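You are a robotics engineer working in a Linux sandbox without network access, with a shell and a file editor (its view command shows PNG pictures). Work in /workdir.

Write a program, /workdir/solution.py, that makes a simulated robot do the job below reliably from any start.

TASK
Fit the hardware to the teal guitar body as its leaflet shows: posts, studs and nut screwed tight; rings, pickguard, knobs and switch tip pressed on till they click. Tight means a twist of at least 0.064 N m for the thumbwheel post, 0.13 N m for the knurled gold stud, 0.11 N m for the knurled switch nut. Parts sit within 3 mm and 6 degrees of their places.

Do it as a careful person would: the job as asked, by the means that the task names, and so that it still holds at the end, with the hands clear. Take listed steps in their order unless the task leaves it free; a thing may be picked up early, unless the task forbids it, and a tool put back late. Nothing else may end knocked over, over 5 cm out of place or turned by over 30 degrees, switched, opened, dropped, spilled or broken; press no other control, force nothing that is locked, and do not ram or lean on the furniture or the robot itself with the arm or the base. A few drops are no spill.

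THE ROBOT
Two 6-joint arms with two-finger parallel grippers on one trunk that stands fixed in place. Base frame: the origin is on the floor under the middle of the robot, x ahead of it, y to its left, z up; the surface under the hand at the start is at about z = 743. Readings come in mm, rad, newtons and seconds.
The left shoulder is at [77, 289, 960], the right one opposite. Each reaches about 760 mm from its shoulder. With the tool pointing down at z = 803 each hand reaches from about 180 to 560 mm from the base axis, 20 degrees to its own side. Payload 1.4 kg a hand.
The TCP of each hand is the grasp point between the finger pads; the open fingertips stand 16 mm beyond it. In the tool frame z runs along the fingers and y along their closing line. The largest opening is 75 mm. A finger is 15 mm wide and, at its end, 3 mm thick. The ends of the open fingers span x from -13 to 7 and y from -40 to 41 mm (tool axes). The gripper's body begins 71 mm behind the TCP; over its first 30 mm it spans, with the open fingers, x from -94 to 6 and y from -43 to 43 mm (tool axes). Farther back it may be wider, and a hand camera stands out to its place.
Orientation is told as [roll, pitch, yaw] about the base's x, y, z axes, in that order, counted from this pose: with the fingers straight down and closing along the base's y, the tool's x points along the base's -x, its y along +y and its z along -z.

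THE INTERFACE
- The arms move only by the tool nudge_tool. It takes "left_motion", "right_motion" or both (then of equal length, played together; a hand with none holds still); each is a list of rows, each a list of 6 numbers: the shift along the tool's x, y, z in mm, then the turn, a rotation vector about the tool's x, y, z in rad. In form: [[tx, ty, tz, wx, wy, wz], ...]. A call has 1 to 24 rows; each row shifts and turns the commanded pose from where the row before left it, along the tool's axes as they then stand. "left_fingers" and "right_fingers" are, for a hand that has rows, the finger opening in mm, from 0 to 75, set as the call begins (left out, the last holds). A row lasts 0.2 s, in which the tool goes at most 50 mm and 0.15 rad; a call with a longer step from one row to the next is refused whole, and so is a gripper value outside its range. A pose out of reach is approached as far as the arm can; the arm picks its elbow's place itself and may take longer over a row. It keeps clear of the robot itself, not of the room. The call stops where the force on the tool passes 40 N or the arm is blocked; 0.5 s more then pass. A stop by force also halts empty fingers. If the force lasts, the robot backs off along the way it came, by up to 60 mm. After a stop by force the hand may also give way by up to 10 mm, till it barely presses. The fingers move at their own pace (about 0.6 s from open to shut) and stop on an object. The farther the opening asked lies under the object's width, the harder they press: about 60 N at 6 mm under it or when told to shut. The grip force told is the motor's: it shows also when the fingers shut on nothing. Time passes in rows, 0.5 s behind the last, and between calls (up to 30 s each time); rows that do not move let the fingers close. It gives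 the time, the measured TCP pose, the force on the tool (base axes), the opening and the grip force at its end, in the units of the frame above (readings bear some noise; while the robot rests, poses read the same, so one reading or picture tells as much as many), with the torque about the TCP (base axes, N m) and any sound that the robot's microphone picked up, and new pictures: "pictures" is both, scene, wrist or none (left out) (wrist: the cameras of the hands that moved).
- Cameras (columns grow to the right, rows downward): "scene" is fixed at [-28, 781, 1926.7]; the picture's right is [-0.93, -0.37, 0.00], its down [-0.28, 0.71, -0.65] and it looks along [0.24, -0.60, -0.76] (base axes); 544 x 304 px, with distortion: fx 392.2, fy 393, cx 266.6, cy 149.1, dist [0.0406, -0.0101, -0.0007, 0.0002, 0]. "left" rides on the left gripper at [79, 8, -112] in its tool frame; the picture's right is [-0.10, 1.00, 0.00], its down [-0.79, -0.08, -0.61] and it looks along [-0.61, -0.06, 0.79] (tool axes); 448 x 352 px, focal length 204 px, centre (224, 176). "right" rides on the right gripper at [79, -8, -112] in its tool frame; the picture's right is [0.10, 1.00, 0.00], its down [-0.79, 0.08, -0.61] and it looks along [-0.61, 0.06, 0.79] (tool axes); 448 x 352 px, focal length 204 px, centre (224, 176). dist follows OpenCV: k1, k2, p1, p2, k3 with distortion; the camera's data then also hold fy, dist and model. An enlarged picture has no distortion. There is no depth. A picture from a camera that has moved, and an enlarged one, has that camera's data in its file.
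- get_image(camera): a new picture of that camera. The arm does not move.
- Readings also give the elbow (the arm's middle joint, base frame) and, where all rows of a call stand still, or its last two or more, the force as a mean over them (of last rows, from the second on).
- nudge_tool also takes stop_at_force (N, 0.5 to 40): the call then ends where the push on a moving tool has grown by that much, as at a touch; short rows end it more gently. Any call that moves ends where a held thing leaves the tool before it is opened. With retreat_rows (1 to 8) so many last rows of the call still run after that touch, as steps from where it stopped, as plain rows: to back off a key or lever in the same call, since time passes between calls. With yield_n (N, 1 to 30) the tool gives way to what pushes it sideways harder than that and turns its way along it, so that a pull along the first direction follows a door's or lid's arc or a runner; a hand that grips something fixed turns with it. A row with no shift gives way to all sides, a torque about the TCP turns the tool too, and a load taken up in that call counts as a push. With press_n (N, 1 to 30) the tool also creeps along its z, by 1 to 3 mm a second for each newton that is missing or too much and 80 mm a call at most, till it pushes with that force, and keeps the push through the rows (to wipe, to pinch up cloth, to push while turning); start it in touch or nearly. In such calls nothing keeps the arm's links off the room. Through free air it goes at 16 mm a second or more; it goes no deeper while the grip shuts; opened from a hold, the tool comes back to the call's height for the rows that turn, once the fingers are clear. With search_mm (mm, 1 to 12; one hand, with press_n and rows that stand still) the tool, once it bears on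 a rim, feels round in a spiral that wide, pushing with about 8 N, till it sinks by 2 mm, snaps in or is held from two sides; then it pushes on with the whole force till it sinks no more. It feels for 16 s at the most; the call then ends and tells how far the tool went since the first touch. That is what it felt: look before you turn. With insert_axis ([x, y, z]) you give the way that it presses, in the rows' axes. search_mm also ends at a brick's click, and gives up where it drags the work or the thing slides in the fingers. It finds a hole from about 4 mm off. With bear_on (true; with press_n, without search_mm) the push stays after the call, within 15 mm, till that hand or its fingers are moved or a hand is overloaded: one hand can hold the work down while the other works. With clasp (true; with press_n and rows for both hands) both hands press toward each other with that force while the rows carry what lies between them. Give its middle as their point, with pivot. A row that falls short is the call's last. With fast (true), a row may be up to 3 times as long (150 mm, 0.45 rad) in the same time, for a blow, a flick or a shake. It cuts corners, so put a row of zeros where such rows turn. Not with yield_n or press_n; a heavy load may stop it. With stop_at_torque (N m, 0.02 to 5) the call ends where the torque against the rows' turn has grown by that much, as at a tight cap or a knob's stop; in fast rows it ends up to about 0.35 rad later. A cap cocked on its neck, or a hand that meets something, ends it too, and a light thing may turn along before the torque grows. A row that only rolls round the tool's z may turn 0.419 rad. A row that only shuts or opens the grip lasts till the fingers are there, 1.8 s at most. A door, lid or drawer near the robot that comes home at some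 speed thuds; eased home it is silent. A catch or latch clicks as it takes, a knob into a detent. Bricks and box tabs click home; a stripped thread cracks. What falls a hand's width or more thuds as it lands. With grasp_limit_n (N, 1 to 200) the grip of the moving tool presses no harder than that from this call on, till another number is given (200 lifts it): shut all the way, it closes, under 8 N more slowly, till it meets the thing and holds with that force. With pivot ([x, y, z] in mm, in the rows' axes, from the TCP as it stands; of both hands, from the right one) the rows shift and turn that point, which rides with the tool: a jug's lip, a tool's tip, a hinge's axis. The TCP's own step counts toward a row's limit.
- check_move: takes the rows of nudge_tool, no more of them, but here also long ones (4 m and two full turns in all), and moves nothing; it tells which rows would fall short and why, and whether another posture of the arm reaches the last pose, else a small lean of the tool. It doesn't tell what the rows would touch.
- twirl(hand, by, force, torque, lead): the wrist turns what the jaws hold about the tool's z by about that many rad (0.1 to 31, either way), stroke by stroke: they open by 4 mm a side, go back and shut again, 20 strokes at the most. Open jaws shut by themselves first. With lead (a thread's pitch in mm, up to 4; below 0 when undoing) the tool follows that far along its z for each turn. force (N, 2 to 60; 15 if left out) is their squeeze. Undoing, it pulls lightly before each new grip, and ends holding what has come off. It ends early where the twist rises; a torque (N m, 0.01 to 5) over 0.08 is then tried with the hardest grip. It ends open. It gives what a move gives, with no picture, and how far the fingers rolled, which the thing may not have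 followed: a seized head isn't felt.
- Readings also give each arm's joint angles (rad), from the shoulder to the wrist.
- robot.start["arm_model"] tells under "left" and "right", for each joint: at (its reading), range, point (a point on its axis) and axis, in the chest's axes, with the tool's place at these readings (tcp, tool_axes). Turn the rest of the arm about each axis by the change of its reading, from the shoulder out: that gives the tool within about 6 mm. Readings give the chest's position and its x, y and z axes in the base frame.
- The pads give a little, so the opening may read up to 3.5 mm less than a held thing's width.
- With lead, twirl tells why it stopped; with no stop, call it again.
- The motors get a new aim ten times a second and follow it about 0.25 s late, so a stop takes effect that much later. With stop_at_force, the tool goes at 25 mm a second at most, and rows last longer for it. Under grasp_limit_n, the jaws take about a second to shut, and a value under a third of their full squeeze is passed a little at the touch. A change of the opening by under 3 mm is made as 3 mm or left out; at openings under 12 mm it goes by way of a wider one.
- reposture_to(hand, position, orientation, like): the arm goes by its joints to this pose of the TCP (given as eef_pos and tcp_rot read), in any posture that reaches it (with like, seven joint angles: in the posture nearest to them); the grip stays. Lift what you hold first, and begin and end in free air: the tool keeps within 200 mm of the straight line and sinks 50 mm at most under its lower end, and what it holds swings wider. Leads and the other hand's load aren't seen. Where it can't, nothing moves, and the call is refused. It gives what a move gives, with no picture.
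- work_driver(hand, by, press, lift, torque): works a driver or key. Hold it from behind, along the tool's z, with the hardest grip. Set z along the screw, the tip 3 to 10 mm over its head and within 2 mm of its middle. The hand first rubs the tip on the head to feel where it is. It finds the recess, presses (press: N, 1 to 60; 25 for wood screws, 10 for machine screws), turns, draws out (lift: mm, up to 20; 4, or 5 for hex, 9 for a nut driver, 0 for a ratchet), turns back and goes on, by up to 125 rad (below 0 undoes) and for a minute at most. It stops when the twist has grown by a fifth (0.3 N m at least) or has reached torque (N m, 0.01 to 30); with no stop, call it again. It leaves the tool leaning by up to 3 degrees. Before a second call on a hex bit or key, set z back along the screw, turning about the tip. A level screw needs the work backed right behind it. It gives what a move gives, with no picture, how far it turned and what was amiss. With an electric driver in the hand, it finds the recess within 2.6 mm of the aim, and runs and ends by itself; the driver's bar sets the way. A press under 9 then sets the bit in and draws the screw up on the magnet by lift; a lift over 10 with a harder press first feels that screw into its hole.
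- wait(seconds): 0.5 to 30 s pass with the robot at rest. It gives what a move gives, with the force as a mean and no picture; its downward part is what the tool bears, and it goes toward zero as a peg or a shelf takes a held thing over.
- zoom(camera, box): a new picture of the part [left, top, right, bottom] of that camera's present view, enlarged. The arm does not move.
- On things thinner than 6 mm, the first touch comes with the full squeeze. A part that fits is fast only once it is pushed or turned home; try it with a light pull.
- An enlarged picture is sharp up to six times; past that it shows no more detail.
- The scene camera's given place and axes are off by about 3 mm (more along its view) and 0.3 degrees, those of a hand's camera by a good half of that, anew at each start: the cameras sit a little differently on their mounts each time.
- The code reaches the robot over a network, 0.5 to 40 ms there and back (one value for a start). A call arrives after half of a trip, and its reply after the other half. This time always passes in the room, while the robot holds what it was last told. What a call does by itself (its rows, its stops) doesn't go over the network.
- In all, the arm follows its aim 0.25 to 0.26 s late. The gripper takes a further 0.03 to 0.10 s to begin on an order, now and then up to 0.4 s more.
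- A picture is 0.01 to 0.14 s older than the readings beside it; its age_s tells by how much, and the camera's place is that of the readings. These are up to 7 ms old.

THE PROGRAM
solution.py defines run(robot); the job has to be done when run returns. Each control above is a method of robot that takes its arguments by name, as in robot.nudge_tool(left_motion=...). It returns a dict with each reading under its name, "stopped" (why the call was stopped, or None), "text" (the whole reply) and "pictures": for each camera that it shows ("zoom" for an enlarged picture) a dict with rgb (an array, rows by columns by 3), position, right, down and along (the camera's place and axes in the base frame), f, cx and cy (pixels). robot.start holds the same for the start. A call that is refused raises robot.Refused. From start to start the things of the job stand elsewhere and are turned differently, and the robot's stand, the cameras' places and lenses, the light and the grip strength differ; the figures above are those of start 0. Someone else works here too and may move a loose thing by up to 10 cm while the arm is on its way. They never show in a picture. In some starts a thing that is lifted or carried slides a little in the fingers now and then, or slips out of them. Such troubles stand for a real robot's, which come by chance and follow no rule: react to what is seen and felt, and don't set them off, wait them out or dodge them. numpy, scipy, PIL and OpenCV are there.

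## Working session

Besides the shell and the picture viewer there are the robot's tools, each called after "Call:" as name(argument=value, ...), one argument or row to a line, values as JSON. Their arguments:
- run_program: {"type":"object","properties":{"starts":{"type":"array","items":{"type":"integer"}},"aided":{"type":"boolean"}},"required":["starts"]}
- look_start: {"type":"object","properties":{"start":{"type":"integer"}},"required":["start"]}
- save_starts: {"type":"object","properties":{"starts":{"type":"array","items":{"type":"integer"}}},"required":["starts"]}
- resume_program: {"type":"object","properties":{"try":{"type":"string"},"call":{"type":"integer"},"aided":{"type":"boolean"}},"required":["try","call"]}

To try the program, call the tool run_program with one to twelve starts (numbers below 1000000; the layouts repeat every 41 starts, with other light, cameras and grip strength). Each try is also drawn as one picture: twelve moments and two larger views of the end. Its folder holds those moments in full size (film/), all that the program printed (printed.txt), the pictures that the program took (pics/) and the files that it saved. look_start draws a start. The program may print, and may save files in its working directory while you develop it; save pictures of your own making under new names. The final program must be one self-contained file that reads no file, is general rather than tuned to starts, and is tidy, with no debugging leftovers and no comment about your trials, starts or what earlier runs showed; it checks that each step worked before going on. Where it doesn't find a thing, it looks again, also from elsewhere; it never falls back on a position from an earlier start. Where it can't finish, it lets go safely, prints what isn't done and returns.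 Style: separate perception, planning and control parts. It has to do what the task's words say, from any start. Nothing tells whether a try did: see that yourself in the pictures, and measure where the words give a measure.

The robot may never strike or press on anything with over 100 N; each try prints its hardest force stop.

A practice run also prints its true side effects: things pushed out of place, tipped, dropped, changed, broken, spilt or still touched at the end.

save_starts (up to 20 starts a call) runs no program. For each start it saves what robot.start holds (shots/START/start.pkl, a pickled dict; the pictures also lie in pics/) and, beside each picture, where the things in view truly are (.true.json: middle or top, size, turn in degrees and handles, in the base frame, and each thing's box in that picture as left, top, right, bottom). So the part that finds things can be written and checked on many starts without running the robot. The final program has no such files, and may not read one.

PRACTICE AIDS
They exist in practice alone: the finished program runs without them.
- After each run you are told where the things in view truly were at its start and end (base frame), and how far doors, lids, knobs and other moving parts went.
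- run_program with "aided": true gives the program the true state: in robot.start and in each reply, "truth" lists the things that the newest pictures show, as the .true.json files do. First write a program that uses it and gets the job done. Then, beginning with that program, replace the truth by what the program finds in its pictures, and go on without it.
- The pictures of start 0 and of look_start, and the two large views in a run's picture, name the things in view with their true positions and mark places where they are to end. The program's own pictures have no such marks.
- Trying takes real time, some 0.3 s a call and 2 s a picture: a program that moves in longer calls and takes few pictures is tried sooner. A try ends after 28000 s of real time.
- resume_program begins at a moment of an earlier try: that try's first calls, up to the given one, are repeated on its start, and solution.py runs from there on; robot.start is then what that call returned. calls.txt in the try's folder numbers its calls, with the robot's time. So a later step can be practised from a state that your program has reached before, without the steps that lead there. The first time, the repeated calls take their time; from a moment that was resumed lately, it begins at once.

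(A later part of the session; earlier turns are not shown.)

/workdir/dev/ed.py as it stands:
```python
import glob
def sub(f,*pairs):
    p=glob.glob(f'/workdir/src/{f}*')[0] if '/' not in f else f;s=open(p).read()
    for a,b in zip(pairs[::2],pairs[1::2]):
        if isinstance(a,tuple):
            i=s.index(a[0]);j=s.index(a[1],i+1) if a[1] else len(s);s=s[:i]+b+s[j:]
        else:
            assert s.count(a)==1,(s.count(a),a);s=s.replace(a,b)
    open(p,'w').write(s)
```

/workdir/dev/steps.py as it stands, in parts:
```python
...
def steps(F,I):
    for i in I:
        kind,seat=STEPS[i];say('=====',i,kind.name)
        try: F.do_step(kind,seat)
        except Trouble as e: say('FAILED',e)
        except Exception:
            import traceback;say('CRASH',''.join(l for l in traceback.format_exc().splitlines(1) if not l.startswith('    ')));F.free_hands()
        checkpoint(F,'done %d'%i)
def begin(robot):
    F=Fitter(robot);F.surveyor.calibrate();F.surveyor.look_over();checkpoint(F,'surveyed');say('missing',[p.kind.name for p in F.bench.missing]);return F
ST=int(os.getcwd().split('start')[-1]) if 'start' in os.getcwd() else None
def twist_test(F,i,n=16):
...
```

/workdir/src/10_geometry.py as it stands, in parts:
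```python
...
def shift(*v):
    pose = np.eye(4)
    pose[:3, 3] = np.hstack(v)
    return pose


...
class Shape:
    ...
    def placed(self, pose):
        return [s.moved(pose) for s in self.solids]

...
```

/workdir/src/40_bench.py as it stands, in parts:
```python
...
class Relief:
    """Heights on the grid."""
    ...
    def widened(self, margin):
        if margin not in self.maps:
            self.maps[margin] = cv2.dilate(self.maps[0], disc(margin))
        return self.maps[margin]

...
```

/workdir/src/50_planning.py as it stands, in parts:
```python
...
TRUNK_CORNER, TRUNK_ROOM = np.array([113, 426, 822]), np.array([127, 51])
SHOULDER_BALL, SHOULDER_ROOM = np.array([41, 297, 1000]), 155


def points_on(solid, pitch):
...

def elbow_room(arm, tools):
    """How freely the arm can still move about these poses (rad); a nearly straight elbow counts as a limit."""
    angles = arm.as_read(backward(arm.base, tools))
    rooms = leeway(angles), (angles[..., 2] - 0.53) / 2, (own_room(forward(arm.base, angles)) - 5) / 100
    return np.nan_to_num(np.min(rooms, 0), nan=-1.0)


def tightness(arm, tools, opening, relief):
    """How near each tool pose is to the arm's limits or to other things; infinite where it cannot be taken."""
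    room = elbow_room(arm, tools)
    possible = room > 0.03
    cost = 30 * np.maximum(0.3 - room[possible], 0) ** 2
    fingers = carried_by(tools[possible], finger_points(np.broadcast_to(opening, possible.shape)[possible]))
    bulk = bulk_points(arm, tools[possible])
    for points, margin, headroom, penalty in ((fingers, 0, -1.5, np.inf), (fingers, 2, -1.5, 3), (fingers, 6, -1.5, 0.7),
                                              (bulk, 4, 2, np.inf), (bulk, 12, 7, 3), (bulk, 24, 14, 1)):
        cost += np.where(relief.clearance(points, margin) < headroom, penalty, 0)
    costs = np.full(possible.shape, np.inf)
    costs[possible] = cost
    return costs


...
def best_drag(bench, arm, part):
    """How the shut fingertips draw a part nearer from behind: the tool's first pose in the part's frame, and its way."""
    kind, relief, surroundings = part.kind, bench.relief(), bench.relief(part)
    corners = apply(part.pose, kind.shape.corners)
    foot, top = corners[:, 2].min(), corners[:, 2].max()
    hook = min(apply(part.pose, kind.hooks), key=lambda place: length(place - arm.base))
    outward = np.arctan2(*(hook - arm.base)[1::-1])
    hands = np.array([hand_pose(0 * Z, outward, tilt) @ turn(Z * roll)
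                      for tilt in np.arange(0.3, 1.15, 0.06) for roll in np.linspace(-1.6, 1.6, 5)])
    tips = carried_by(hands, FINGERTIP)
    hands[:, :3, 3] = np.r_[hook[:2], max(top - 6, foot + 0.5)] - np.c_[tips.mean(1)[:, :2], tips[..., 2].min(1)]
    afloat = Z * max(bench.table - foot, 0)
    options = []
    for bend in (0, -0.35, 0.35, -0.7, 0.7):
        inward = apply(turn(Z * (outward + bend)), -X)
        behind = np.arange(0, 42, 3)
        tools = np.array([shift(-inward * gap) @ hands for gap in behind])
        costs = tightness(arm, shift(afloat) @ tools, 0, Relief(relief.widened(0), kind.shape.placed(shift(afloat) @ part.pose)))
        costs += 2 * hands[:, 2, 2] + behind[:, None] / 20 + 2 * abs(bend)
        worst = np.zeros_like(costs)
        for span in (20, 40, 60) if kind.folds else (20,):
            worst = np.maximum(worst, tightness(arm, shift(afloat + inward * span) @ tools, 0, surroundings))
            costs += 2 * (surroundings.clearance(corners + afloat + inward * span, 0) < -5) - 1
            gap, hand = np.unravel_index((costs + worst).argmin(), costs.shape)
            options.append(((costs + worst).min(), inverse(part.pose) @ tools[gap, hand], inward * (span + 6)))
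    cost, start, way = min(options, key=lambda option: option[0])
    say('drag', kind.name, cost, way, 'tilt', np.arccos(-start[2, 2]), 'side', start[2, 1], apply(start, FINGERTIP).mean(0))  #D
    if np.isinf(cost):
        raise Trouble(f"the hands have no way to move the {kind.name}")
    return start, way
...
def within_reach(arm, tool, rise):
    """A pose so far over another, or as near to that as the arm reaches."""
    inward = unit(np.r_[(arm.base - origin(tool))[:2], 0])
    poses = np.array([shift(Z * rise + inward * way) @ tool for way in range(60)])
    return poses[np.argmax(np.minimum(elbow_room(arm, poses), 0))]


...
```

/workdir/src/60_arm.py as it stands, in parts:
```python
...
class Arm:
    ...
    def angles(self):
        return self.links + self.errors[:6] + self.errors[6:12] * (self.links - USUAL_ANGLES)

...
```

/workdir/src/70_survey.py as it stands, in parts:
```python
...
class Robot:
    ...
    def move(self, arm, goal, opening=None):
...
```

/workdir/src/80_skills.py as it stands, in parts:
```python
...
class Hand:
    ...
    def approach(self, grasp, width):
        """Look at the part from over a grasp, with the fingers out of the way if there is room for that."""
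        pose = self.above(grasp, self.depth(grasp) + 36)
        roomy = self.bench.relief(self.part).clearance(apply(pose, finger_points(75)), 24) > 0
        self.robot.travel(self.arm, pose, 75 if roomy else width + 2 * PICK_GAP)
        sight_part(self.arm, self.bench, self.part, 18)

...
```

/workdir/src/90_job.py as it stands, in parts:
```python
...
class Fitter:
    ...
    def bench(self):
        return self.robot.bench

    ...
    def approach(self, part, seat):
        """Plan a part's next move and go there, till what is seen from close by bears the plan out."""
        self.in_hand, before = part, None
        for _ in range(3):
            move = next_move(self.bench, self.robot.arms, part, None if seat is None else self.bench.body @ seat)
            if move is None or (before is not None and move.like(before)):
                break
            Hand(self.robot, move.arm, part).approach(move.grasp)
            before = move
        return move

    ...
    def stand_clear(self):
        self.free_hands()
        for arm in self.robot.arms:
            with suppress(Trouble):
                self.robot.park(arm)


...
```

```bash
cd /workdir && cat dev/d54.py; cat dev/spy.py; cat dev/lib.py; diff src_bak_ctx5/50_planning.py src/50_planning.py | grep -n -i "0.38\|0.45\|elbow" | head -20
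```

```text
"""planner on true layouts"""
from spy import *
class FA:
    def __init__(s,side): s.side=side;s.sign=1 if side=='left' else -1;s.base=np.array([60,300.*s.sign,959.9]);s.mount=camera_mount(s.sign)
    def as_read(s,q): return q
NAMES={'amber volume knob':VOLUME_KNOB,'black tone knob':TONE_KNOB,'cream pickguard':PICKGUARD,'gold tailpiece':TAILPIECE,'knurled gold stud':STUD,'round switch plate':PLATE,'saddle bridge':BRIDGE,**KINDS}
def layout(st):
    N={}
    for g in sorted(glob.glob(f'/workdir/shots/{st}/pics/*.true.json')):
        d=json.load(open(g))
        for t in (d if isinstance(d,list) else d.get('things',d)): N[(t['name'],tuple(t['centre']))]=t
    b=Bench(shift(416,-180,785)@turn(-Z*np.pi/2));b.ground[:]=740;b.green[:]=GRID[...,0]>230;b.green[GRID[...,1]<-650]=0
    b.ground[GRID[...,1]<-690]=1300
    for t in N.values():
        k=NAMES.get(t['name'])
        if k:
            p=next(p for p in b.missing if p.kind is k);p.pose=resting(k,np.r_[t['centre'][:2],753.5 if k is PICKGUARD else 740],np.radians(t['yaw']))
    return b
arms=[FA('left'),FA('right')]
if __name__=='__main__':
  for st in range(20):
    b=layout(st);s0=lib.say
    for part,(k,seat) in zip(b.parts,STEPS):
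        if part.pose is not None and min(length((part.middle-a.base)[:2]) for a in arms)>540:
            L=[];lib.say=lambda*a:L.append(a);a=min(arms,key=lambda a:length(part.middle-a.base));v=(part.middle-a.base)[:2]
            try:
                if next_move(b,arms,part,b.body@seat) is None: best_drag(b,a,part);lib.say=s0;say(st,round(length(v)),*L[-1])
                elif L[0][5]>11: lib.say=s0;say(st,round(length(v)),*L[0][:14])
            except Trouble as e: print(st,e,k.name,round(length(v)),round(np.degrees(wrap(heading(part.pose)+np.pi/2-np.arctan2(v[1],v[0]),np.pi))))
            lib.say=s0
        if 0:
            part.pose=b.body@seat;t=time.time();r=b.relief(part)
            print('   ',k.name[-4:],[round(s.first-s.last,2) for a in arms for tl in (0,.1,.2,.3,.45) for s in [Sweep(a,tl,b,part,r)]].__repr__().replace('np.float64',''),round(time.time()-t,2))
        b.record_fitted(part,seat)
"""dev wrapper: logs calls and pictures of the run into its folder"""
import lib
from lib import *
class Spy:
    def __init__(s,robot):
        s._r=robot;s.start=robot.start;s.Refused=robot.Refused;s.n=0;s.T={};s.t0=time.time();s.last=robot.start;s.t=0;s.truth=robot.start.get('truth')
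        s.out=open('notes.txt','w');s.calls=open('calls.pkl','wb');s.pics=open('pics.pkl','wb');s.np=0;lib.SPY=s
    def say(s,*a): print('[%d %.0fs]'%(s.n,s.t),*[round(x,2) if isinstance(x,float) else x for x in a],file=s.out,flush=True)
    def __getattr__(s,name):
        def call(**kw):
            t=time.time();s.n+=1
            try: r=getattr(s._r,name)(**kw)
            except s.Refused as e: s.say('REFUSED',name,e);raise
            dt=time.time()-t;e=s.T.setdefault(name,[0,0]);e[0]+=1;e[1]+=dt;s.last=r;s.t=r.get('t',s.t);s.truth=r.get('truth') or s.truth
            pickle.dump((s.n,name,kw,dt,{k:v for k,v in r.items() if k not in('pictures','text')}),s.calls)
            odd={k:v for k,v in r.items() if not k.startswith(('left_','right_','chest')) and k not in('t','text','pictures','truth','taken') and 'joints allow' not in k and 'f, cx' not in k and 'stops so far' not in k and v is not None}
            if odd and name!='check_move': s.say('   >>',name,odd)
            return r
        return call
    def done(s):
        s.say('real %.0f cpu %.0f'%(time.time()-s.t0,time.process_time()),{k:(v[0],round(v[1])) for k,v in s.T.items()});s.calls.close();s.pics.close()
def load(f):
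    o=[];f=open(f,'rb')
    while 1:
        try:o.append(pickle.load(f))
        except Exception: return o

class _P(pickle.Pickler):
    def persistent_id(s,o): return 'robot' if isinstance(o,Spy) else o.name if isinstance(o,Kind) else None
def checkpoint(R,tag):
    _P(open(f'state_{lib.SPY.n}.pkl','wb')).dump(R);say('CHECKPOINT',tag,lib.SPY.n)
def restore(spy,run,n):
    class U(pickle.Unpickler):
        def persistent_load(s,i): return spy if i=='robot' else KINDS[i]
    R=U(open(f'/workdir/runs/{run}/state_{n}.pkl','rb')).load()
    if spy: spy.n=n
    return R
def truth(name): return [(t['centre'],t.get('tilt'),t.get('yaw'),t['foot_top_z']) for t in lib.SPY.truth or [] if name in t['name']]
import glob,sys,os
for _f in sorted(glob.glob(os.environ.get('SRC','/workdir/src')+'/*.py')):
    exec(compile(open(_f).read(),_f,'exec'),globals())
import pickle,time,json
np.set_printoptions(precision=2,suppress=True,linewidth=200)
cv2.setNumThreads(1)
def topic(p):
    c=np.eye(4);c[:3,:3]=Rotation.from_matrix(np.stack([p['right'],p['down'],p['along']],1)).as_matrix();c[:3,3]=p['position']
    return Picture(p['rgb'],p['f'],(p['cx'],p['cy']),c)
def draw(pic,items,screens=(),k=1,crop=None,flip=True):
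    im=cv2.resize(pic.rgb[...,::-1],None,fx=k,fy=k,interpolation=cv2.INTER_CUBIC)
    U=[]
    for n,(sh,pose) in enumerate(items):
        P,T,S=sh.outline_from(pose,pic.eye,[*screens,*pic.hand],pic.shows)
        if not len(P): continue
        a=pic.project(P-T*S[:,None]*.25)*k-.5;b=pic.project(P+T*S[:,None]*.25)*k-.5;U.append(a)
        for u,v in zip(a,b): cv2.line(im,tuple(map(int,u*16)),tuple(map(int,v*16)),[(0,0,255),(255,0,255),(255,0,0)][n%3],1,cv2.LINE_AA,4)
    if crop and U:
        c=(U[0].min(0)+U[0].max(0))/2;im=cv2.getRectSubPix(im,crop,(float(int(c[0])),float(int(c[1]))))
    return np.ascontiguousarray(im[::-1,::-1] if flip else im)
SPY=None
def say(*a):
    a=[round(float(x),2) if isinstance(x,(float,np.floating)) else x for x in a]
    SPY.say(*a) if SPY else print(*a)
def pack(p): return (cv2.imencode('.jpg',p.rgb[...,::-1],[1,97,cv2.IMWRITE_JPEG_SAMPLING_FACTOR,0x111111])[1],p.f,p.centre,p.camera,[s.corners for s in p.hand])
def unpack(t): return Picture(np.ascontiguousarray(cv2.imdecode(t[0],1)[...,::-1]),*t[1:4],[Solid(c) for c in t[4]])
def keep(tag,p,**kw):
    if SPY: pickle.dump(dict(tag=tag,n=SPY.n,pic=pack(p),**kw),SPY.pics);SPY.pics.flush()
KINDS={k.name:k for k,_ in STEPS}
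def six(T): return np.r_[origin(T),np.degrees(rotvec(T))]
job_run=run;del run
18:<     return np.minimum(leeway(arm.as_read(angles)), np.nan_to_num(angles[..., 2] - 0.38) / 2.5)
81:<         good = (room >= 3) & (elbow_room(arm, tools) > 0.06) & (relief.clearance(bulk_points(arm, tools), 12) > 7)
90:>         gaps, room = finger_room(shift(-Z) @ tools, self.width, solids, 3.5), elbow_room(arm, tools)
118:>     sweeps = [Sweep(*way, bench, part, seat, relief) for way in product(arms, (-0.15, 0, 0.1, 0.2, 0.3, 0.45), (0, -3, 3))]
```

```bash
cd /workdir && cat src/30_fitting.py src/35_colours.py src/37_parts.py
```

```text
# =====================================================================================================
# PERCEPTION 1: fitting known shapes to the edges in pictures
# =====================================================================================================

CONTRAST = np.array([[0.25, 0.3, 0.15], [1.1, -1.1, 0.0], [0.4, 0.4, -0.8]], np.float32)


def tones_of(rgb):
    """Logarithmic brightness and hue, in which an edge is as strong in shade as in light."""
    return np.log(rgb + 40) @ CONTRAST.T


def sample(image, pixels):
    """Bilinear look-up at picture coordinates, in which a pixel's middle lies at a half."""
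    grid = (np.asarray(pixels, np.float32) - 0.5).reshape(len(pixels), -1, 2)
    values = cv2.remap(image, grid, None, cv2.INTER_LINEAR, borderMode=cv2.BORDER_REPLICATE)
    return values.reshape(pixels.shape[:-1] + image.shape[2:])


class Picture:
    """A picture with its camera; the camera's x is the picture's right, its y down and its z the view."""

    def __init__(self, rgb, f, centre, camera, hand=()):
        self.rgb, self.f, self.centre, self.camera, self.hand = rgb, f, np.asarray(centre, float), camera, list(hand)
        self.size = np.array(rgb.shape[1::-1])
        self.eye = origin(camera)

    @cached_property
    def smooth(self):
        return cv2.GaussianBlur(self.rgb.astype(np.float32), (0, 0), 0.7)

    @cached_property
    def tones(self):
        return tones_of(self.smooth)

    @cached_property
    def pyramid(self):
        return [cv2.resize(self.rgb, None, fx=0.5 ** k, fy=0.5 ** k, interpolation=cv2.INTER_AREA) for k in range(4)]

    @cached_property
    def clear(self):
        return self.clear_of(self.hand)

    def without(self, solids, reduction=1):
        """Where the solids are not."""
        mask = np.ones(self.size[::-1] // reduction, np.float32)
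        for solid in solids:
            if self.depth(solid.middle) > 0:
                corners = np.int32(np.clip(self.project(solid.corners) / reduction, -3e3, 3e3))
                cv2.fillConvexPoly(mask, cv2.convexHull(corners), 0)
        return mask

    def clear_of(self, solids):
        """Where the solids are surely not, at a quarter of the size."""
        return cv2.erode(self.without(solids, 4), None, iterations=1 + int(self.f / 200))

    def depth(self, points):
        return (points - self.eye) @ self.camera[:3, 2]

    def project(self, points):
        local = (points - self.eye) @ self.camera[:3, :3]
        return self.centre + self.f * local[..., :2] / np.maximum(local[..., 2:], 1e-3)

    def rays(self, pixels):
        flat = (np.asarray(pixels, float) - self.centre) / self.f
        return flat @ self.camera[:3, :2].T + self.camera[:3, 2]

    def on_level(self, pixels, z):
        rays = self.rays(pixels)
        return self.eye + rays * (z - self.eye[2]) / np.minimum(rays[..., 2:], -1e-3)

    def shows(self, points, margin=3):
        pixels = self.project(points)
        return ((pixels > margin) & (pixels < self.size - margin)).all(-1)

    def restaged(self, camera, middle, half, per_px):
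        """What a camera in the same place, turned another way, shows of so many mm round a point."""
        size = 2 * np.int32(np.ones(2) * half / per_px)
        local = apply(inverse(camera), middle)
        view = Picture(np.zeros((*size[::-1], 0)), local[2] / per_px, size / 2 - local[:2] / per_px, camera, self.hand)
        points = self.eye + view.rays(np.dstack(np.meshgrid(*[np.arange(n) + 0.5 for n in size])))
        pixels = np.clip(self.project(points), -1e4, 1e4)
        level = int(np.clip(np.log2(self.f / max(self.depth(middle), 50) * per_px) + 0.3, 0, 3))
        view.rgb = sample(self.pyramid[level], pixels / 2 ** level)
        view.filled = self.shows(points, 0) & (sample(self.clear, pixels / 4) > 0.5)
        return view

    def from_above(self, middle, half, per_px):
        return self.restaged(shift(self.eye) @ np.diag([1.0, -1, -1, 1]), middle, half, per_px)

    def toward(self, middle, half, per_px):
        camera = turn_about(self.eye, swing(self.camera[:3, 2], middle - self.eye)) @ self.camera
        return self.restaged(camera, middle, half, per_px)

    def across(self, points, tangents):
        """Where edge points lie in the picture, and the directions across the edges there."""
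        pixels = self.project(points)
        return pixels, unit(self.project(points + 0.1 * tangents) - pixels) @ [[0, -1], [1, 0]]


def pieced_together(whole, tiles):
    """One picture from enlarged parts of a view, each brought to the exposure of the whole."""
    zoom = tiles[0].f / whole.f
    low = max((tile.size[1] - tile.centre[1]) / zoom for tile in tiles) + whole.centre[1]
    size = int(whole.size[0] * zoom) // 8 * 8, int(low * zoom) // 8 * 8
    canvas = cv2.resize(whole.rgb, None, fx=zoom, fy=zoom)[:size[1], :size[0]].copy()
    for tile in tiles:
        scale = zoom * whole.f / tile.f
        place = np.c_[scale * np.eye(2), zoom * whole.centre - scale * tile.centre + (scale - 1) / 2]
        under = cv2.warpAffine(canvas, place, tuple(tile.size.tolist()), flags=cv2.WARP_INVERSE_MAP)
        gain = np.median((under[::6, ::6] + 1.0) / (tile.rgb[::6, ::6] + 1.0), axis=(0, 1))
        cv2.warpAffine(np.uint8(np.clip(tile.rgb * gain, 0, 255)), place, size, canvas, borderMode=cv2.BORDER_TRANSPARENT)
    return Picture(canvas, zoom * whole.f, zoom * whole.centre, whole.camera, whole.hand)


class Sighting:
    """A fitted pose, the share of its outline that the pictures confirm, and how much of it was in view (mm)."""

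    def __init__(self, pose, support=0.0, seen=0.0, spread=None):
        self.pose, self.support, self.seen = pose, support, seen
        self.spread = np.full(6, np.inf) if spread is None else spread


def edge_candidates(picture, pixels, normals, reach):
    """Offsets and strengths of the strongest steps in tone along each normal."""
    steps = np.arange(-reach - 2, reach + 3, dtype=float)
    line = pixels[:, None] + steps[None, :, None] * normals[:, None]
    along = (normals @ [[0, 1], [-1, 0]])[:, None]
    left, middle, right = (sample(picture.smooth, line + k * along) for k in (-1.5, 0, 1.5))
    profile = (left + middle + right) / 3
    tones = tones_of(profile)
    slope = np.linalg.norm((profile[:, 2:] - profile[:, :-2]) @ CONTRAST.T * [2.5, 1, 1], axis=2)
    contrast = np.linalg.norm(tones[:, 3:-1] - tones[:, 1:-3], axis=2)
    askew = np.linalg.norm(tones_of(right) - tones_of(left), axis=2)[:, 2:-2] / 1.5
    before, here, after = slope[:, :-2], slope[:, 1:-1], slope[:, 2:]
    strength = np.where((here >= before) & (here > after), np.maximum(contrast - askew, 0), 0)
    offset = steps[2:-2] + np.clip(0.5 * (before - after) / np.minimum(before - 2 * here + after, -1e-6), -0.5, 0.5)
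    best = np.argsort(-strength, axis=1)[:, :4]
    return np.take_along_axis(offset, best, 1), np.take_along_axis(strength, best, 1)


class Matches:
    """The visible edge points of a shape, each with the picture edges found near it."""

    def __init__(self, shape, pose, pictures, screens, reach):
        parts = []
        for picture in pictures:
            points, tangents, sizes = shape.outline_from(pose, picture.eye, [*screens, *picture.hand], picture.shows)
            if len(points):
                pixels, normals = picture.across(points, tangents)
                scale = picture.f / picture.depth(points)
                axes = picture.camera[:3, :3]
                slopes = (normals @ axes[:, :2].T - np.outer(((pixels - picture.centre) * normals).sum(1) / picture.f,
                                                             axes[:, 2])) * scale[:, None]
                span = np.linalg.norm(picture.project(points + sizes[:, None] * tangents) - pixels, axis=1)
                parts.append((points, slopes, np.minimum(span, 6), sizes, *edge_candidates(picture, pixels, normals, reach)))
        self.count = sum(len(p[0]) for p in parts)
        if self.count:
            self.points, self.slopes, self.span, self.sizes, self.offsets, strengths = map(np.concatenate, zip(*parts))
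            self.trust = strengths ** 3 / (strengths ** 3 + 0.035 ** 3)
            self.appeal = self.trust * np.minimum(strengths, 0.3) ** 0.5

    def choose(self, moved, width):
        """For edge points moved so far across (px): the offsets of their likeliest edges, and how well those fit."""
        near = 1 / (1 + ((self.offsets - moved[:, None]) / width) ** 2) ** 2
        pick = np.arange(self.count), np.argmax(self.appeal * np.sqrt(near), axis=1)
        return self.offsets[pick], (self.trust * near)[pick]


def fit(shape, pose, pictures, screens=(), loose=(5.0, 0.1), reaches=(8, 4, 3), anchor=None, pivot=None):
    """Refine a pose on the pictures' edges.

    loose tells how far the pose may be off the anchor (itself, unless given): mm and rad, as one figure
    each or per base axis, or else a 6 x 6 information matrix. Turns are about the pivot.
    """
    anchor = pose if anchor is None else anchor
    pivot = shape.middle if pivot is None else pivot
    prior = loose if len(loose) == 6 else np.diag(np.r_[np.ones(3) * loose[0], np.ones(3) * loose[1]] ** -2)
    for reach in reaches:
        matches = Matches(shape, pose, pictures, screens, reach)
        if matches.count < 8:
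            return Sighting(pose)
        centre = apply(pose, pivot)
        jacobian = np.c_[matches.slopes, np.cross(matches.points - centre, matches.slopes)]
        astray = np.r_[centre - apply(anchor, pivot), rotvec(pose @ inverse(anchor))]
        step = np.zeros(6)
        for width in np.geomspace(reach, max(1.2, reach / 4), 5):
            offsets, weights = matches.choose(jacobian @ step, width)
            weighted = jacobian.T * weights * matches.span / 3
            information = weighted @ jacobian + prior
            step = np.linalg.solve(information, weighted @ offsets - prior @ astray)
        pose = shift(step[:3]) @ turn_about(centre, step[3:]) @ pose
    support = np.average(matches.choose(jacobian @ step, 2.2)[1], weights=matches.span)
    return Sighting(pose, float(support), float(matches.sizes.sum()), np.sqrt(np.diag(np.linalg.inv(information))))


class EdgeField:
    """How much edge of each direction a picture has near each place, at a reduced scale."""

    def __init__(self, picture, scale):
        self.picture, self.scale = picture, min(scale, 1.0)
        tones = cv2.resize(picture.tones, None, fx=self.scale, fy=self.scale, interpolation=cv2.INTER_AREA)
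        gx, gy = (cv2.Scharr(tones, cv2.CV_32F, *d, scale=1 / 16) for d in ((1, 0), (0, 1)))
        xx, xy, yy = (gx * gx).sum(2), (gx * gy).sum(2), (gy * gy).sum(2)
        power = xx + yy
        self.cos = (xx - yy) / (power + 0.07 ** 2)
        self.sin = 2 * xy / (power + 0.07 ** 2)

    def slide(self, shape, pose, screens, reach, colours=None):
        """Slide a shape across the view, by up to reach (mm), to where it matches best: (score, pose)."""
        picture, screens = self.picture, [*screens, *self.picture.hand]
        points, tangents, sizes = shape.outline_from(pose, picture.eye, screens, lambda p: picture.shows(p, -60))
        if len(points) < 8:
            return -1.0, pose
        pick = np.searchsorted(np.cumsum(sizes), np.linspace(0, sizes.sum(), 152)[1:-1])
        pixels, normals = picture.across(points[pick], tangents[pick])
        per_mm = self.scale * picture.f / np.median(picture.depth(points))
        span = int(reach * per_mm) + 1
        score = (self.gather(self.cos, pixels, normals[:, 0] ** 2 - normals[:, 1] ** 2, span)
                 + self.gather(self.sin, pixels, 2 * normals[:, 0] * normals[:, 1], span)) / len(pick)
        if colours is not None:
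            spots, kinds = shape.patches_from(pose, picture.eye, screens)
            for kind in set(kinds):
                chosen = spots[kinds == kind]
                score += 0.4 * self.gather(colours[..., kind], picture.project(chosen), np.ones(len(chosen)), span) / len(spots)
        offsets = (np.arange(-span, span + 1) / span) ** 2
        score -= 0.03 * (offsets[:, None] + offsets[None])
        row, column = np.unravel_index(np.argmax(score), score.shape)
        return float(score[row, column]), shift(picture.camera[:3, :2] @ [column - span, row - span] / per_mm) @ pose

    def gather(self, image, pixels, weights, span):
        pad = 2 * span + 1
        padded = np.pad(image, pad)
        corner = np.clip(np.floor(pixels * self.scale).astype(int) + pad - span, 0, np.array(padded.shape[::-1]) - pad)
        windows = np.lib.stride_tricks.sliding_window_view(padded, (pad, pad))
        return np.tensordot(weights.astype(np.float32), windows[corner[:, 1], corner[:, 0]], 1)
# =====================================================================================================
# PERCEPTION 2: colours, and finding the body
# =====================================================================================================

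def chroma(rgb):
    """Logarithms of red over green and of blue over green."""
    logs = np.log(np.asarray(rgb, np.float32) + 8)
    return logs[..., ::2] - logs[..., 1:2]


def match_body(pose, picture, reach):
    """Fit the body in one picture from a guess that may be off by reach (mm) and some degrees."""
    field = EdgeField(picture, 60 / picture.f)
    guesses = [field.slide(BODY, shift(Z * rise) @ pose @ turn(Z * yaw), (), reach)
               for yaw in (-0.05, 0, 0.05) for rise in (-12, 0, 12)]
    reaches = [max(3, round(r * picture.f / 400)) for r in (36, 24, 16, 8, 4, 3)]
    best = sorted(guesses, key=lambda guess: -guess[0])[:2]
    return max((fit(BODY, guess, [picture], (), (30, 0.1), reaches) for _, guess in best), key=lambda s: s.support)


def find_body(picture):
    """Look for the body anywhere before the robot, turned any way."""
    view = picture.from_above(np.array([400, 0, BODY_LEVEL]), (600, 760), 5)
    hue = chroma(view.rgb)
    teal = np.where((hue[..., 0] < -0.4) & (hue[..., 1] > -0.08), 1, -0.5).astype(np.float32) * view.filled
    guesses = []
    for yaw in np.arange(0, 2 * np.pi, 0.07):
        rim = apply(turn(Z * yaw), np.c_[BODY_RIM, np.zeros(len(BODY_RIM))])[:, :2] * [1, -1]
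        stencil = cv2.fillPoly(np.zeros((100, 100), np.float32), [np.int32(rim / 5 + 50)], 1)
        _, score, _, corner = cv2.minMaxLoc(cv2.matchTemplate(teal, stencil, cv2.TM_CCORR))
        guesses.append((score, yaw, view.on_level(np.add(corner, 50), BODY_LEVEL)))
    _, yaw, place = max(guesses, key=lambda guess: guess[0])
    return match_body(shift(place) @ turn(Z * yaw), picture, 30)


def fit_arms(views):
    """Find the errors in the joints' readings, and the body's pose, from views of the body.

    views holds, for each arm, pairs of read angles and the camera's pose in the body's frame.
    """
    arms = [arm for arm in views if views[arm]]
    angles, camera = views[arms[0]][0]
    rough = upright(forward(arms[0].base, angles) @ arms[0].mount @ inverse(camera))
    rough[2, 3] = BODY_LEVEL
    expected = np.r_[100, 100, 1.5, 1, ([0.035] * 6 + [0.008] * 6 + [0.004]) * len(arms)]

    def unpack(x):
        x = x * expected
        return shift(x[:3]) @ rough @ turn(Z * x[3]), dict(zip(arms, x[4:].reshape(-1, 13)))

    def misfit(x):
        body, errors = unpack(x)
        rows = [x]
        for arm, error in errors.items():
            read, cameras = (np.array(column) for column in zip(*views[arm]))
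            cameras[:, :3, 3] *= 1 + error[12]
            felt = forward(arm.base, read + error[:6] + error[6:12] * (read - USUAL_ANGLES))
            seen = body @ cameras @ inverse(arm.mount)
            turned = Rotation.from_matrix(seen[:, :3, :3] @ felt[:, :3, :3].transpose(0, 2, 1)).as_rotvec()
            rows += [(seen - felt)[:, :3, 3].ravel(), 200 * turned.ravel()]
        return np.concatenate(rows)

    return unpack(least_squares(misfit, np.zeros(len(expected)), loss="soft_l1", f_scale=3, x_scale="jac").x)


def fit_mount(picture, mount, opening):
    """The camera's true place on its hand, from where it sees the fingers."""
    own = Picture(picture.rgb, picture.f, picture.centre, mount)
    sighting = fit(fingers_shape(opening), np.eye(4), [own], (), (2, 1e-4), (16, 10, 6, 4, 3), pivot=Z * 10)
    say('mount', sighting.support, origin(sighting.pose))  #D
    return inverse(sighting.pose) @ mount if sighting.support > 0.5 else mount
# =====================================================================================================
# PERCEPTION 3: finding the parts
# =====================================================================================================

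# For each colour, its range in redness, blueness and brightness (logarithms, against the table's green).
COLOUR_RANGES = np.array([
    [(-0.08, 0.08), (-0.14, 0.09), (-1.5, 0.6)], [(0.20, 0.37), (-0.17, 0.07), (-0.3, 2)],
    [(0.33, 0.53), (-2.0, -0.42), (-1.3, 2)], [(0.54, 2.0), (-2.0, -0.35), (-1.3, 2)],
    [(0.15, 0.34), (0.04, 0.30), (-4, -0.45)], [(0.15, 0.33), (0.05, 0.30), (-0.1, 2)],
    [(-3, -0.12), (0.10, 2), (-2, 2)]], np.float32)
COLOUR_BLUR = np.array([0.05, 0.08, 0.25], np.float32)


class Palette:
    """Tells colours apart in one picture, whose cast and exposure it takes from the green table."""

    def __init__(self, picture):
        shades = self.shades(picture.pyramid[2].reshape(-1, 3))
        green = (np.abs(shades[:, :2] + [0.2, 0.24]) < [0.11, 0.15]).all(1)
        usual = np.array([-0.18, -0.23, np.log(125)], np.float32)
        self.green = np.median(shades[green], axis=0) if green.mean() > 0.06 else usual

    @staticmethod
    def shades(rgb):
        return np.concatenate([chroma(rgb), np.log(np.float32(rgb[..., 1:2]) + 8)], -1)

    def __call__(self, rgb):
        """How well each pixel goes with each colour, from 0 to 1."""
        shades = (self.shades(rgb) - self.green)[..., None, :]
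        beyond = (shades - np.clip(shades, COLOUR_RANGES[..., 0], COLOUR_RANGES[..., 1])) / COLOUR_BLUR
        likeness = np.exp(-(beyond ** 2).sum(-1))
        likeness[..., CREAM] = np.maximum(likeness[..., CREAM], 0.8 * (rgb[..., :2].min(-1) > 235))
        return likeness


class Find:
    """A part as seen in a picture; its merit tells how well both edges and colours agree."""

    def __init__(self, kind, sighting, picture, palette, screens=()):
        self.kind, self.pose, self.support, self.merit = kind, sighting.pose, sighting.support, 0.0
        self.middle = apply(self.pose, kind.shape.middle)
        spots, colours = kind.shape.patches_from(self.pose, picture.eye, [*screens, *picture.hand])
        shown = picture.shows(spots)
        self.share = sighting.seen / max(kind.shape.outline_from(self.pose, picture.eye)[2].sum(), 1)
        self.hue = 0.6
        if shown.sum() > 2:
            likeness = palette(sample(picture.smooth, picture.project(spots[shown])))
            self.hue = likeness[np.arange(len(likeness)), colours[shown]].mean()
        self.merit = self.support * (0.55 + 0.45 * min(self.hue / 0.8, 1)) * min(0.5 + self.share / 1.6, 1)


def resting(kind, place, yaw=0.0, tipped=0.0):
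    """The pose of a part that rests on a level surface, its middle over a place on it."""
    pose = turn(Z * yaw) @ turn(Y * tipped)
    return shift(place - np.r_[apply(pose, kind.shape.middle)[:2], apply(pose, kind.shape.corners)[:, 2].min()]) @ pose


def locate(kind, guesses, picture, palette, reach, loose, screens=(), tries=1):
    """The best fit of a part from guesses that may be off by reach (mm) across the view."""
    shape = kind.shape
    middle = apply(guesses[0], shape.middle)
    if picture.depth(middle) < 40:
        return Find(kind, Sighting(guesses[0]), picture, palette)
    grain = 0.35 + shape.radius / 55
    coarse, fine = (picture.toward(middle, shape.radius + reach + 4, per_px) for per_px in (grain, grain / 2))
    field, colours = EdgeField(coarse, 1), palette(coarse.rgb)
    slid = sorted((field.slide(shape, guess, screens, reach, colours) for guess in guesses), key=lambda s: -s[0])
    finds = []
    for _, guess in slid[:tries]:
        sighting = fit(shape, guess, [fine], screens, loose, (6, 3, 2))
        if picture.f / picture.depth(middle) > 2.5 / grain:
            sharp = fit(shape, sighting.pose, [picture], screens, loose, (4, 3), anchor=guess)
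            sighting.pose = sharp.pose
        finds.append(Find(kind, sighting, picture, palette, screens))
    return max(finds, key=lambda find: find.merit)


def variations(kind, pose, yaws=(), leans=()):
    """A pose, and others turned about the vertical or leaning all ways."""
    middle = apply(pose, kind.shape.middle)
    turns = [Z * yaw * sign for yaw in yaws for sign in (-1, 1) if kind.folds or lean(pose) > 0.2]
    turns += [np.r_[way, 0] for angle in leans for way in circle(angle, sides=8)]
    return [pose] + [turn_about(middle, vector) @ pose for vector in turns]


def stencil(kind, pose, per_px):
    """A part's shadow from above as a filter that answers 1 to its colour within and none around."""
    size = 2 * int((kind.shape.radius + 8) / per_px) + 1
    mask = np.zeros((size, size), np.uint8)
    for solid in kind.shape.solids:
        corners = apply(pose, solid.corners)[:, :2] * [1, -1] / per_px + size // 2
        cv2.fillConvexPoly(mask, cv2.convexHull(np.int32(corners.round())), 1)
    rim = cv2.dilate(mask, None, iterations=3) - cv2.dilate(mask, None)
    return np.float32(mask / mask.sum() - 0.7 * rim / rim.sum())


def likely_places(kind, view, paint, allowed, level, tipped):
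    """Poses at which the view from above has a patch of paint with a part's outline."""
    per_px = (view.eye[2] - level) / view.f
    steps = 1 if not (kind.folds or tipped) else 12 if not kind.folds else 32
    yaws = (np.arange(steps) * 2 * np.pi / steps)[:steps // (kind.folds or 1)]
    scores = np.array([cv2.filter2D(paint, -1, stencil(kind, resting(kind, 0 * Z, yaw, tipped), per_px)) for yaw in yaws])
    best, poses = np.float32(scores.max(0) * allowed), []
    rise = apply(resting(kind, 0 * Z, 0, tipped), kind.shape.middle)[2] * 1.2
    while len(poses) < 6:
        _, score, _, (column, row) = cv2.minMaxLoc(best)
        if score < 0.27:
            break
        place = view.on_level([column + 0.5, row + 0.5], level + rise) - Z * rise
        poses.append(resting(kind, place, yaws[scores[:, row, column].argmax()], tipped))
        cv2.circle(best, (column, row), int(0.75 * kind.shape.radius / per_px + 3), 0, -1)
    return poses


def search(kinds, picture, level, wanted, screens=(), toppled=False):
    """All that looks like one of these parts on a level; wanted tells for places on it whether to look there."""
    palette = Palette(picture)
    corners = np.clip(picture.on_level([(0, 0), (1, 0), (0, 1), (1, 1)] * picture.size, level), [100, -900, 0], [950, 900, 2e3])
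    view = picture.from_above((corners.min(0) + corners.max(0)) / 2, np.ptp(corners, axis=0)[:2] / 2 + 10, 2.0)
    colours = palette(view.rgb)
    allowed = view.filled & wanted(view.on_level(np.dstack(np.meshgrid(*map(np.arange, view.size))), level))
    strange = (1 - colours[..., [GREEN, TEAL]].max(-1)) * view.without(screens)
    finds = []
    for kind in kinds:
        paint = np.float32(np.maximum(colours[..., kind.colours].max(-1), 0.8 * toppled * strange) * view.filled)
        for tipped in [0, *kind.lying] if toppled else [0]:
            for pose in likely_places(kind, view, paint, allowed, level, tipped):
                guesses = variations(kind, pose, (0.06, 0.12, 0.2) if kind.folds else (0.25, 0.5, np.pi / 2, np.pi),
                                     (0.3, 0.6) if toppled and not tipped else ())
                if kind is PICKGUARD:
                    guesses += [shift(unit(picture.eye - origin(pose)) * 15) @ guess for guess in guesses]
                finds.append(locate(kind, guesses, picture, palette, 5 + kind.shape.radius / 6,
                                    ((6, 6, 2), 0.2 if toppled else (0.015, 0.015, 0.2)), screens, 1 + toppled))
    return [find for find in finds if find.merit > 0.45]
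```

```bash
cd /workdir && cp -r src src_bak_ctx6 && cd dev && cat > e70.py <<'EOF'
from ed import sub
sub('90','.approach(move.grasp)','.approach(move.grasp, move.width)')
sub('50','''def elbow_room(arm, tools):''','''def elbow_room(arm, tools, straight=EASY_ELBOW):''',
'(angles[..., 2] - 0.53) / 2','(angles[..., 2] - straight) / 2',
'def tightness(arm, tools, opening, relief):','def tightness(arm, tools, opening, relief, straight=EASY_ELBOW):',
'''    room = elbow_room(arm, tools)
    possible''','''    room = elbow_room(arm, tools, straight)
    possible''',
'''        costs = tightness(arm, shift(afloat) @ tools, 0, Relief(relief.widened(0), kind.shape.placed(shift(afloat) @ part.pose)))
''','''        costs = tightness(arm, shift(afloat) @ tools, 0, relief, STRETCHED_ELBOW)
''',
'tightness(arm, shift(afloat + inward * span) @ tools, 0, surroundings))','tightness(arm, shift(afloat + inward * span) @ tools, 0, surroundings, STRETCHED_ELBOW))',
'''    kind, relief, surroundings = part.kind, bench.relief(), bench.relief(part)
''','''    kind, surroundings = part.kind, bench.relief(part)
''',
'''    afloat = Z * max(bench.table - foot, 0)
''','''    afloat = Z * max(bench.table - foot, 0)
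    relief = Relief(bench.relief().widened(0), kind.shape.placed(shift(afloat) @ part.pose))
''',
'np.minimum(elbow_room(arm, poses), 0)','np.minimum(elbow_room(arm, poses, STRETCHED_ELBOW), 0)',
'''SHOULDER_BALL, SHOULDER_ROOM = np.array([41, 297, 1000]), 155
''','''SHOULDER_BALL, SHOULDER_ROOM = np.array([41, 297, 1000]), 155
EASY_ELBOW, STRETCHED_ELBOW = 0.53, 0.38    # the straightest that the elbow may be for fine work, and at all
''')
EOF
python e70.py && time python d54.py 2>&1 | cut -c1-190
```

```text
0 681 plan pickup ring n 493 total 17.27 pick 8.78 put 3.05 right tilt 0.87 0.87
3 562 plan tailpiece n 379 total 12.98 pick 4.55 put 3.48 left tilt -0.26 -0.26
3 683 plan gold stud n 120 total 11.07 pick 4.1 put 6.97 left tilt 0.86 0.86
3 637 plan pickup ring n 481 total 16.29 pick 6.86 put 4.66 right tilt 0.61 0.61
4 722 drag amber knob 11.56 [-23.46 -11.2    0.  ] tilt 1.02 side -0.85 [-26.46   5.38   9.57]
5 602 plan tailpiece n 397 total 15.01 pick 5.23 put 4.7 left tilt 0.61 0.61
6 585 plan pickup ring n 493 total 13.56 pick 4.43 put 3.93 right tilt 0.44 0.44
8 708 plan tailpiece n 307 total 18.25 pick 6.78 put 6.25 left tilt 0.87 0.87
9 557 plan bridge n 391 total 12.36 pick 4.45 put 3.04 left tilt -0.17 -0.17
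9 the hands have no way to move the pickup ring pickup ring 731 82
9 569 plan pickguard n 841 total 11.32 pick 3.66 put 2.62 right tilt 0.52 0.52
10 594 plan pickup ring n 439 total 14.1 pick 4.54 put 4.26 right tilt 0.52 0.52
11 575 plan pickup ring n 463 total 13.25 pick 4.11 put 3.93 right tilt 0.44 0.44
12 606 plan tailpiece n 349 total 11.02 pick 3.44 put 2.47 left tilt 0.79 0.79
13 625 plan cream humbucker n 475 total 14.66 pick 5.21 put 4.45 right tilt 0.7 0.7
14 683 plan pickup ring n 457 total 19.76 pick 8.24 put 6.21 right tilt 0.87 0.87
15 560 plan pickup ring n 469 total 11.8 pick 4.23 put 2.47 right tilt 0.79 0.79
16 684 drag bridge -3.22 [-65.66   6.7    0.  ] tilt 0.84 side 0.74 [19.31 -9.74  5.61]
17 666 plan pickup ring n 409 total 18.21 pick 7.21 put 5.63 right tilt 0.79 0.79
18 695 plan pickup ring n 439 total 17.44 pick 7.41 put 5.22 right tilt 0.79 0.79
19 716 plan tailpiece n 361 total 28.14 pick 11.86 put 10.89 left tilt 0.96 0.96
19 683 drag pickup ring -3.49 [-59.82  27.88   0.  ] tilt 0.72 side 0.47 [ 0.   18.    4.25]
19 643 plan switch plate n 131 total 15.52 pick 8.12 put 2.99 right tilt 0.86 0.86
real	3m9.110s
user	3m8.706s
sys	0m0.520s
```

```bash
cd /workdir && cat > dev/build.py <<'EOF'
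import glob,re,sys
out=[]
for f in sorted(glob.glob('/workdir/src/*.py')):
    out.append(''.join(l for l in open(f) if not l.rstrip().endswith('#D')).strip('\n'))
s='\n\n\n'.join(out)+'\n'
open(sys.argv[1] if len(sys.argv)>1 else '/workdir/solution.py','w').write(s)
compile(s,'s','exec')
names=set(re.findall(r'^\s*(?:def|class) (\w+)',s,re.M))|set(n for l in re.findall(r'^([A-Z_, ]+) =',s,re.M) for n in re.findall(r'\w+',l))
print(len(s.splitlines()),'lines; unused:',[n for n in names if len(re.findall(r'\b'+n+r'\b',s))<2], 'long:',sum(len(l)>130 for l in s.splitlines()), 'say' in re.findall(r'\b(say|keep)\(',s))
EOF
python dev/build.py /tmp/sol.py; cat dev/head.txt - > solution.py <<'EOF'
from steps import *
def work(robot):
    F=begin(robot)
    steps(F,{4:[2,3,4,15,16],2:[17,18],3:[0,1,17,18],11:[0,1],16:[12,17,18],19:[17,18,19]}[ST])
    if ST==4: twist_test(F,3,24)
    if ST in (2,16): twist_test(F,18,24)
    F.stand_clear()
EOF
```

```text
2405 lines; unused: ['ROLL', '__call__'] long: 4 False
```

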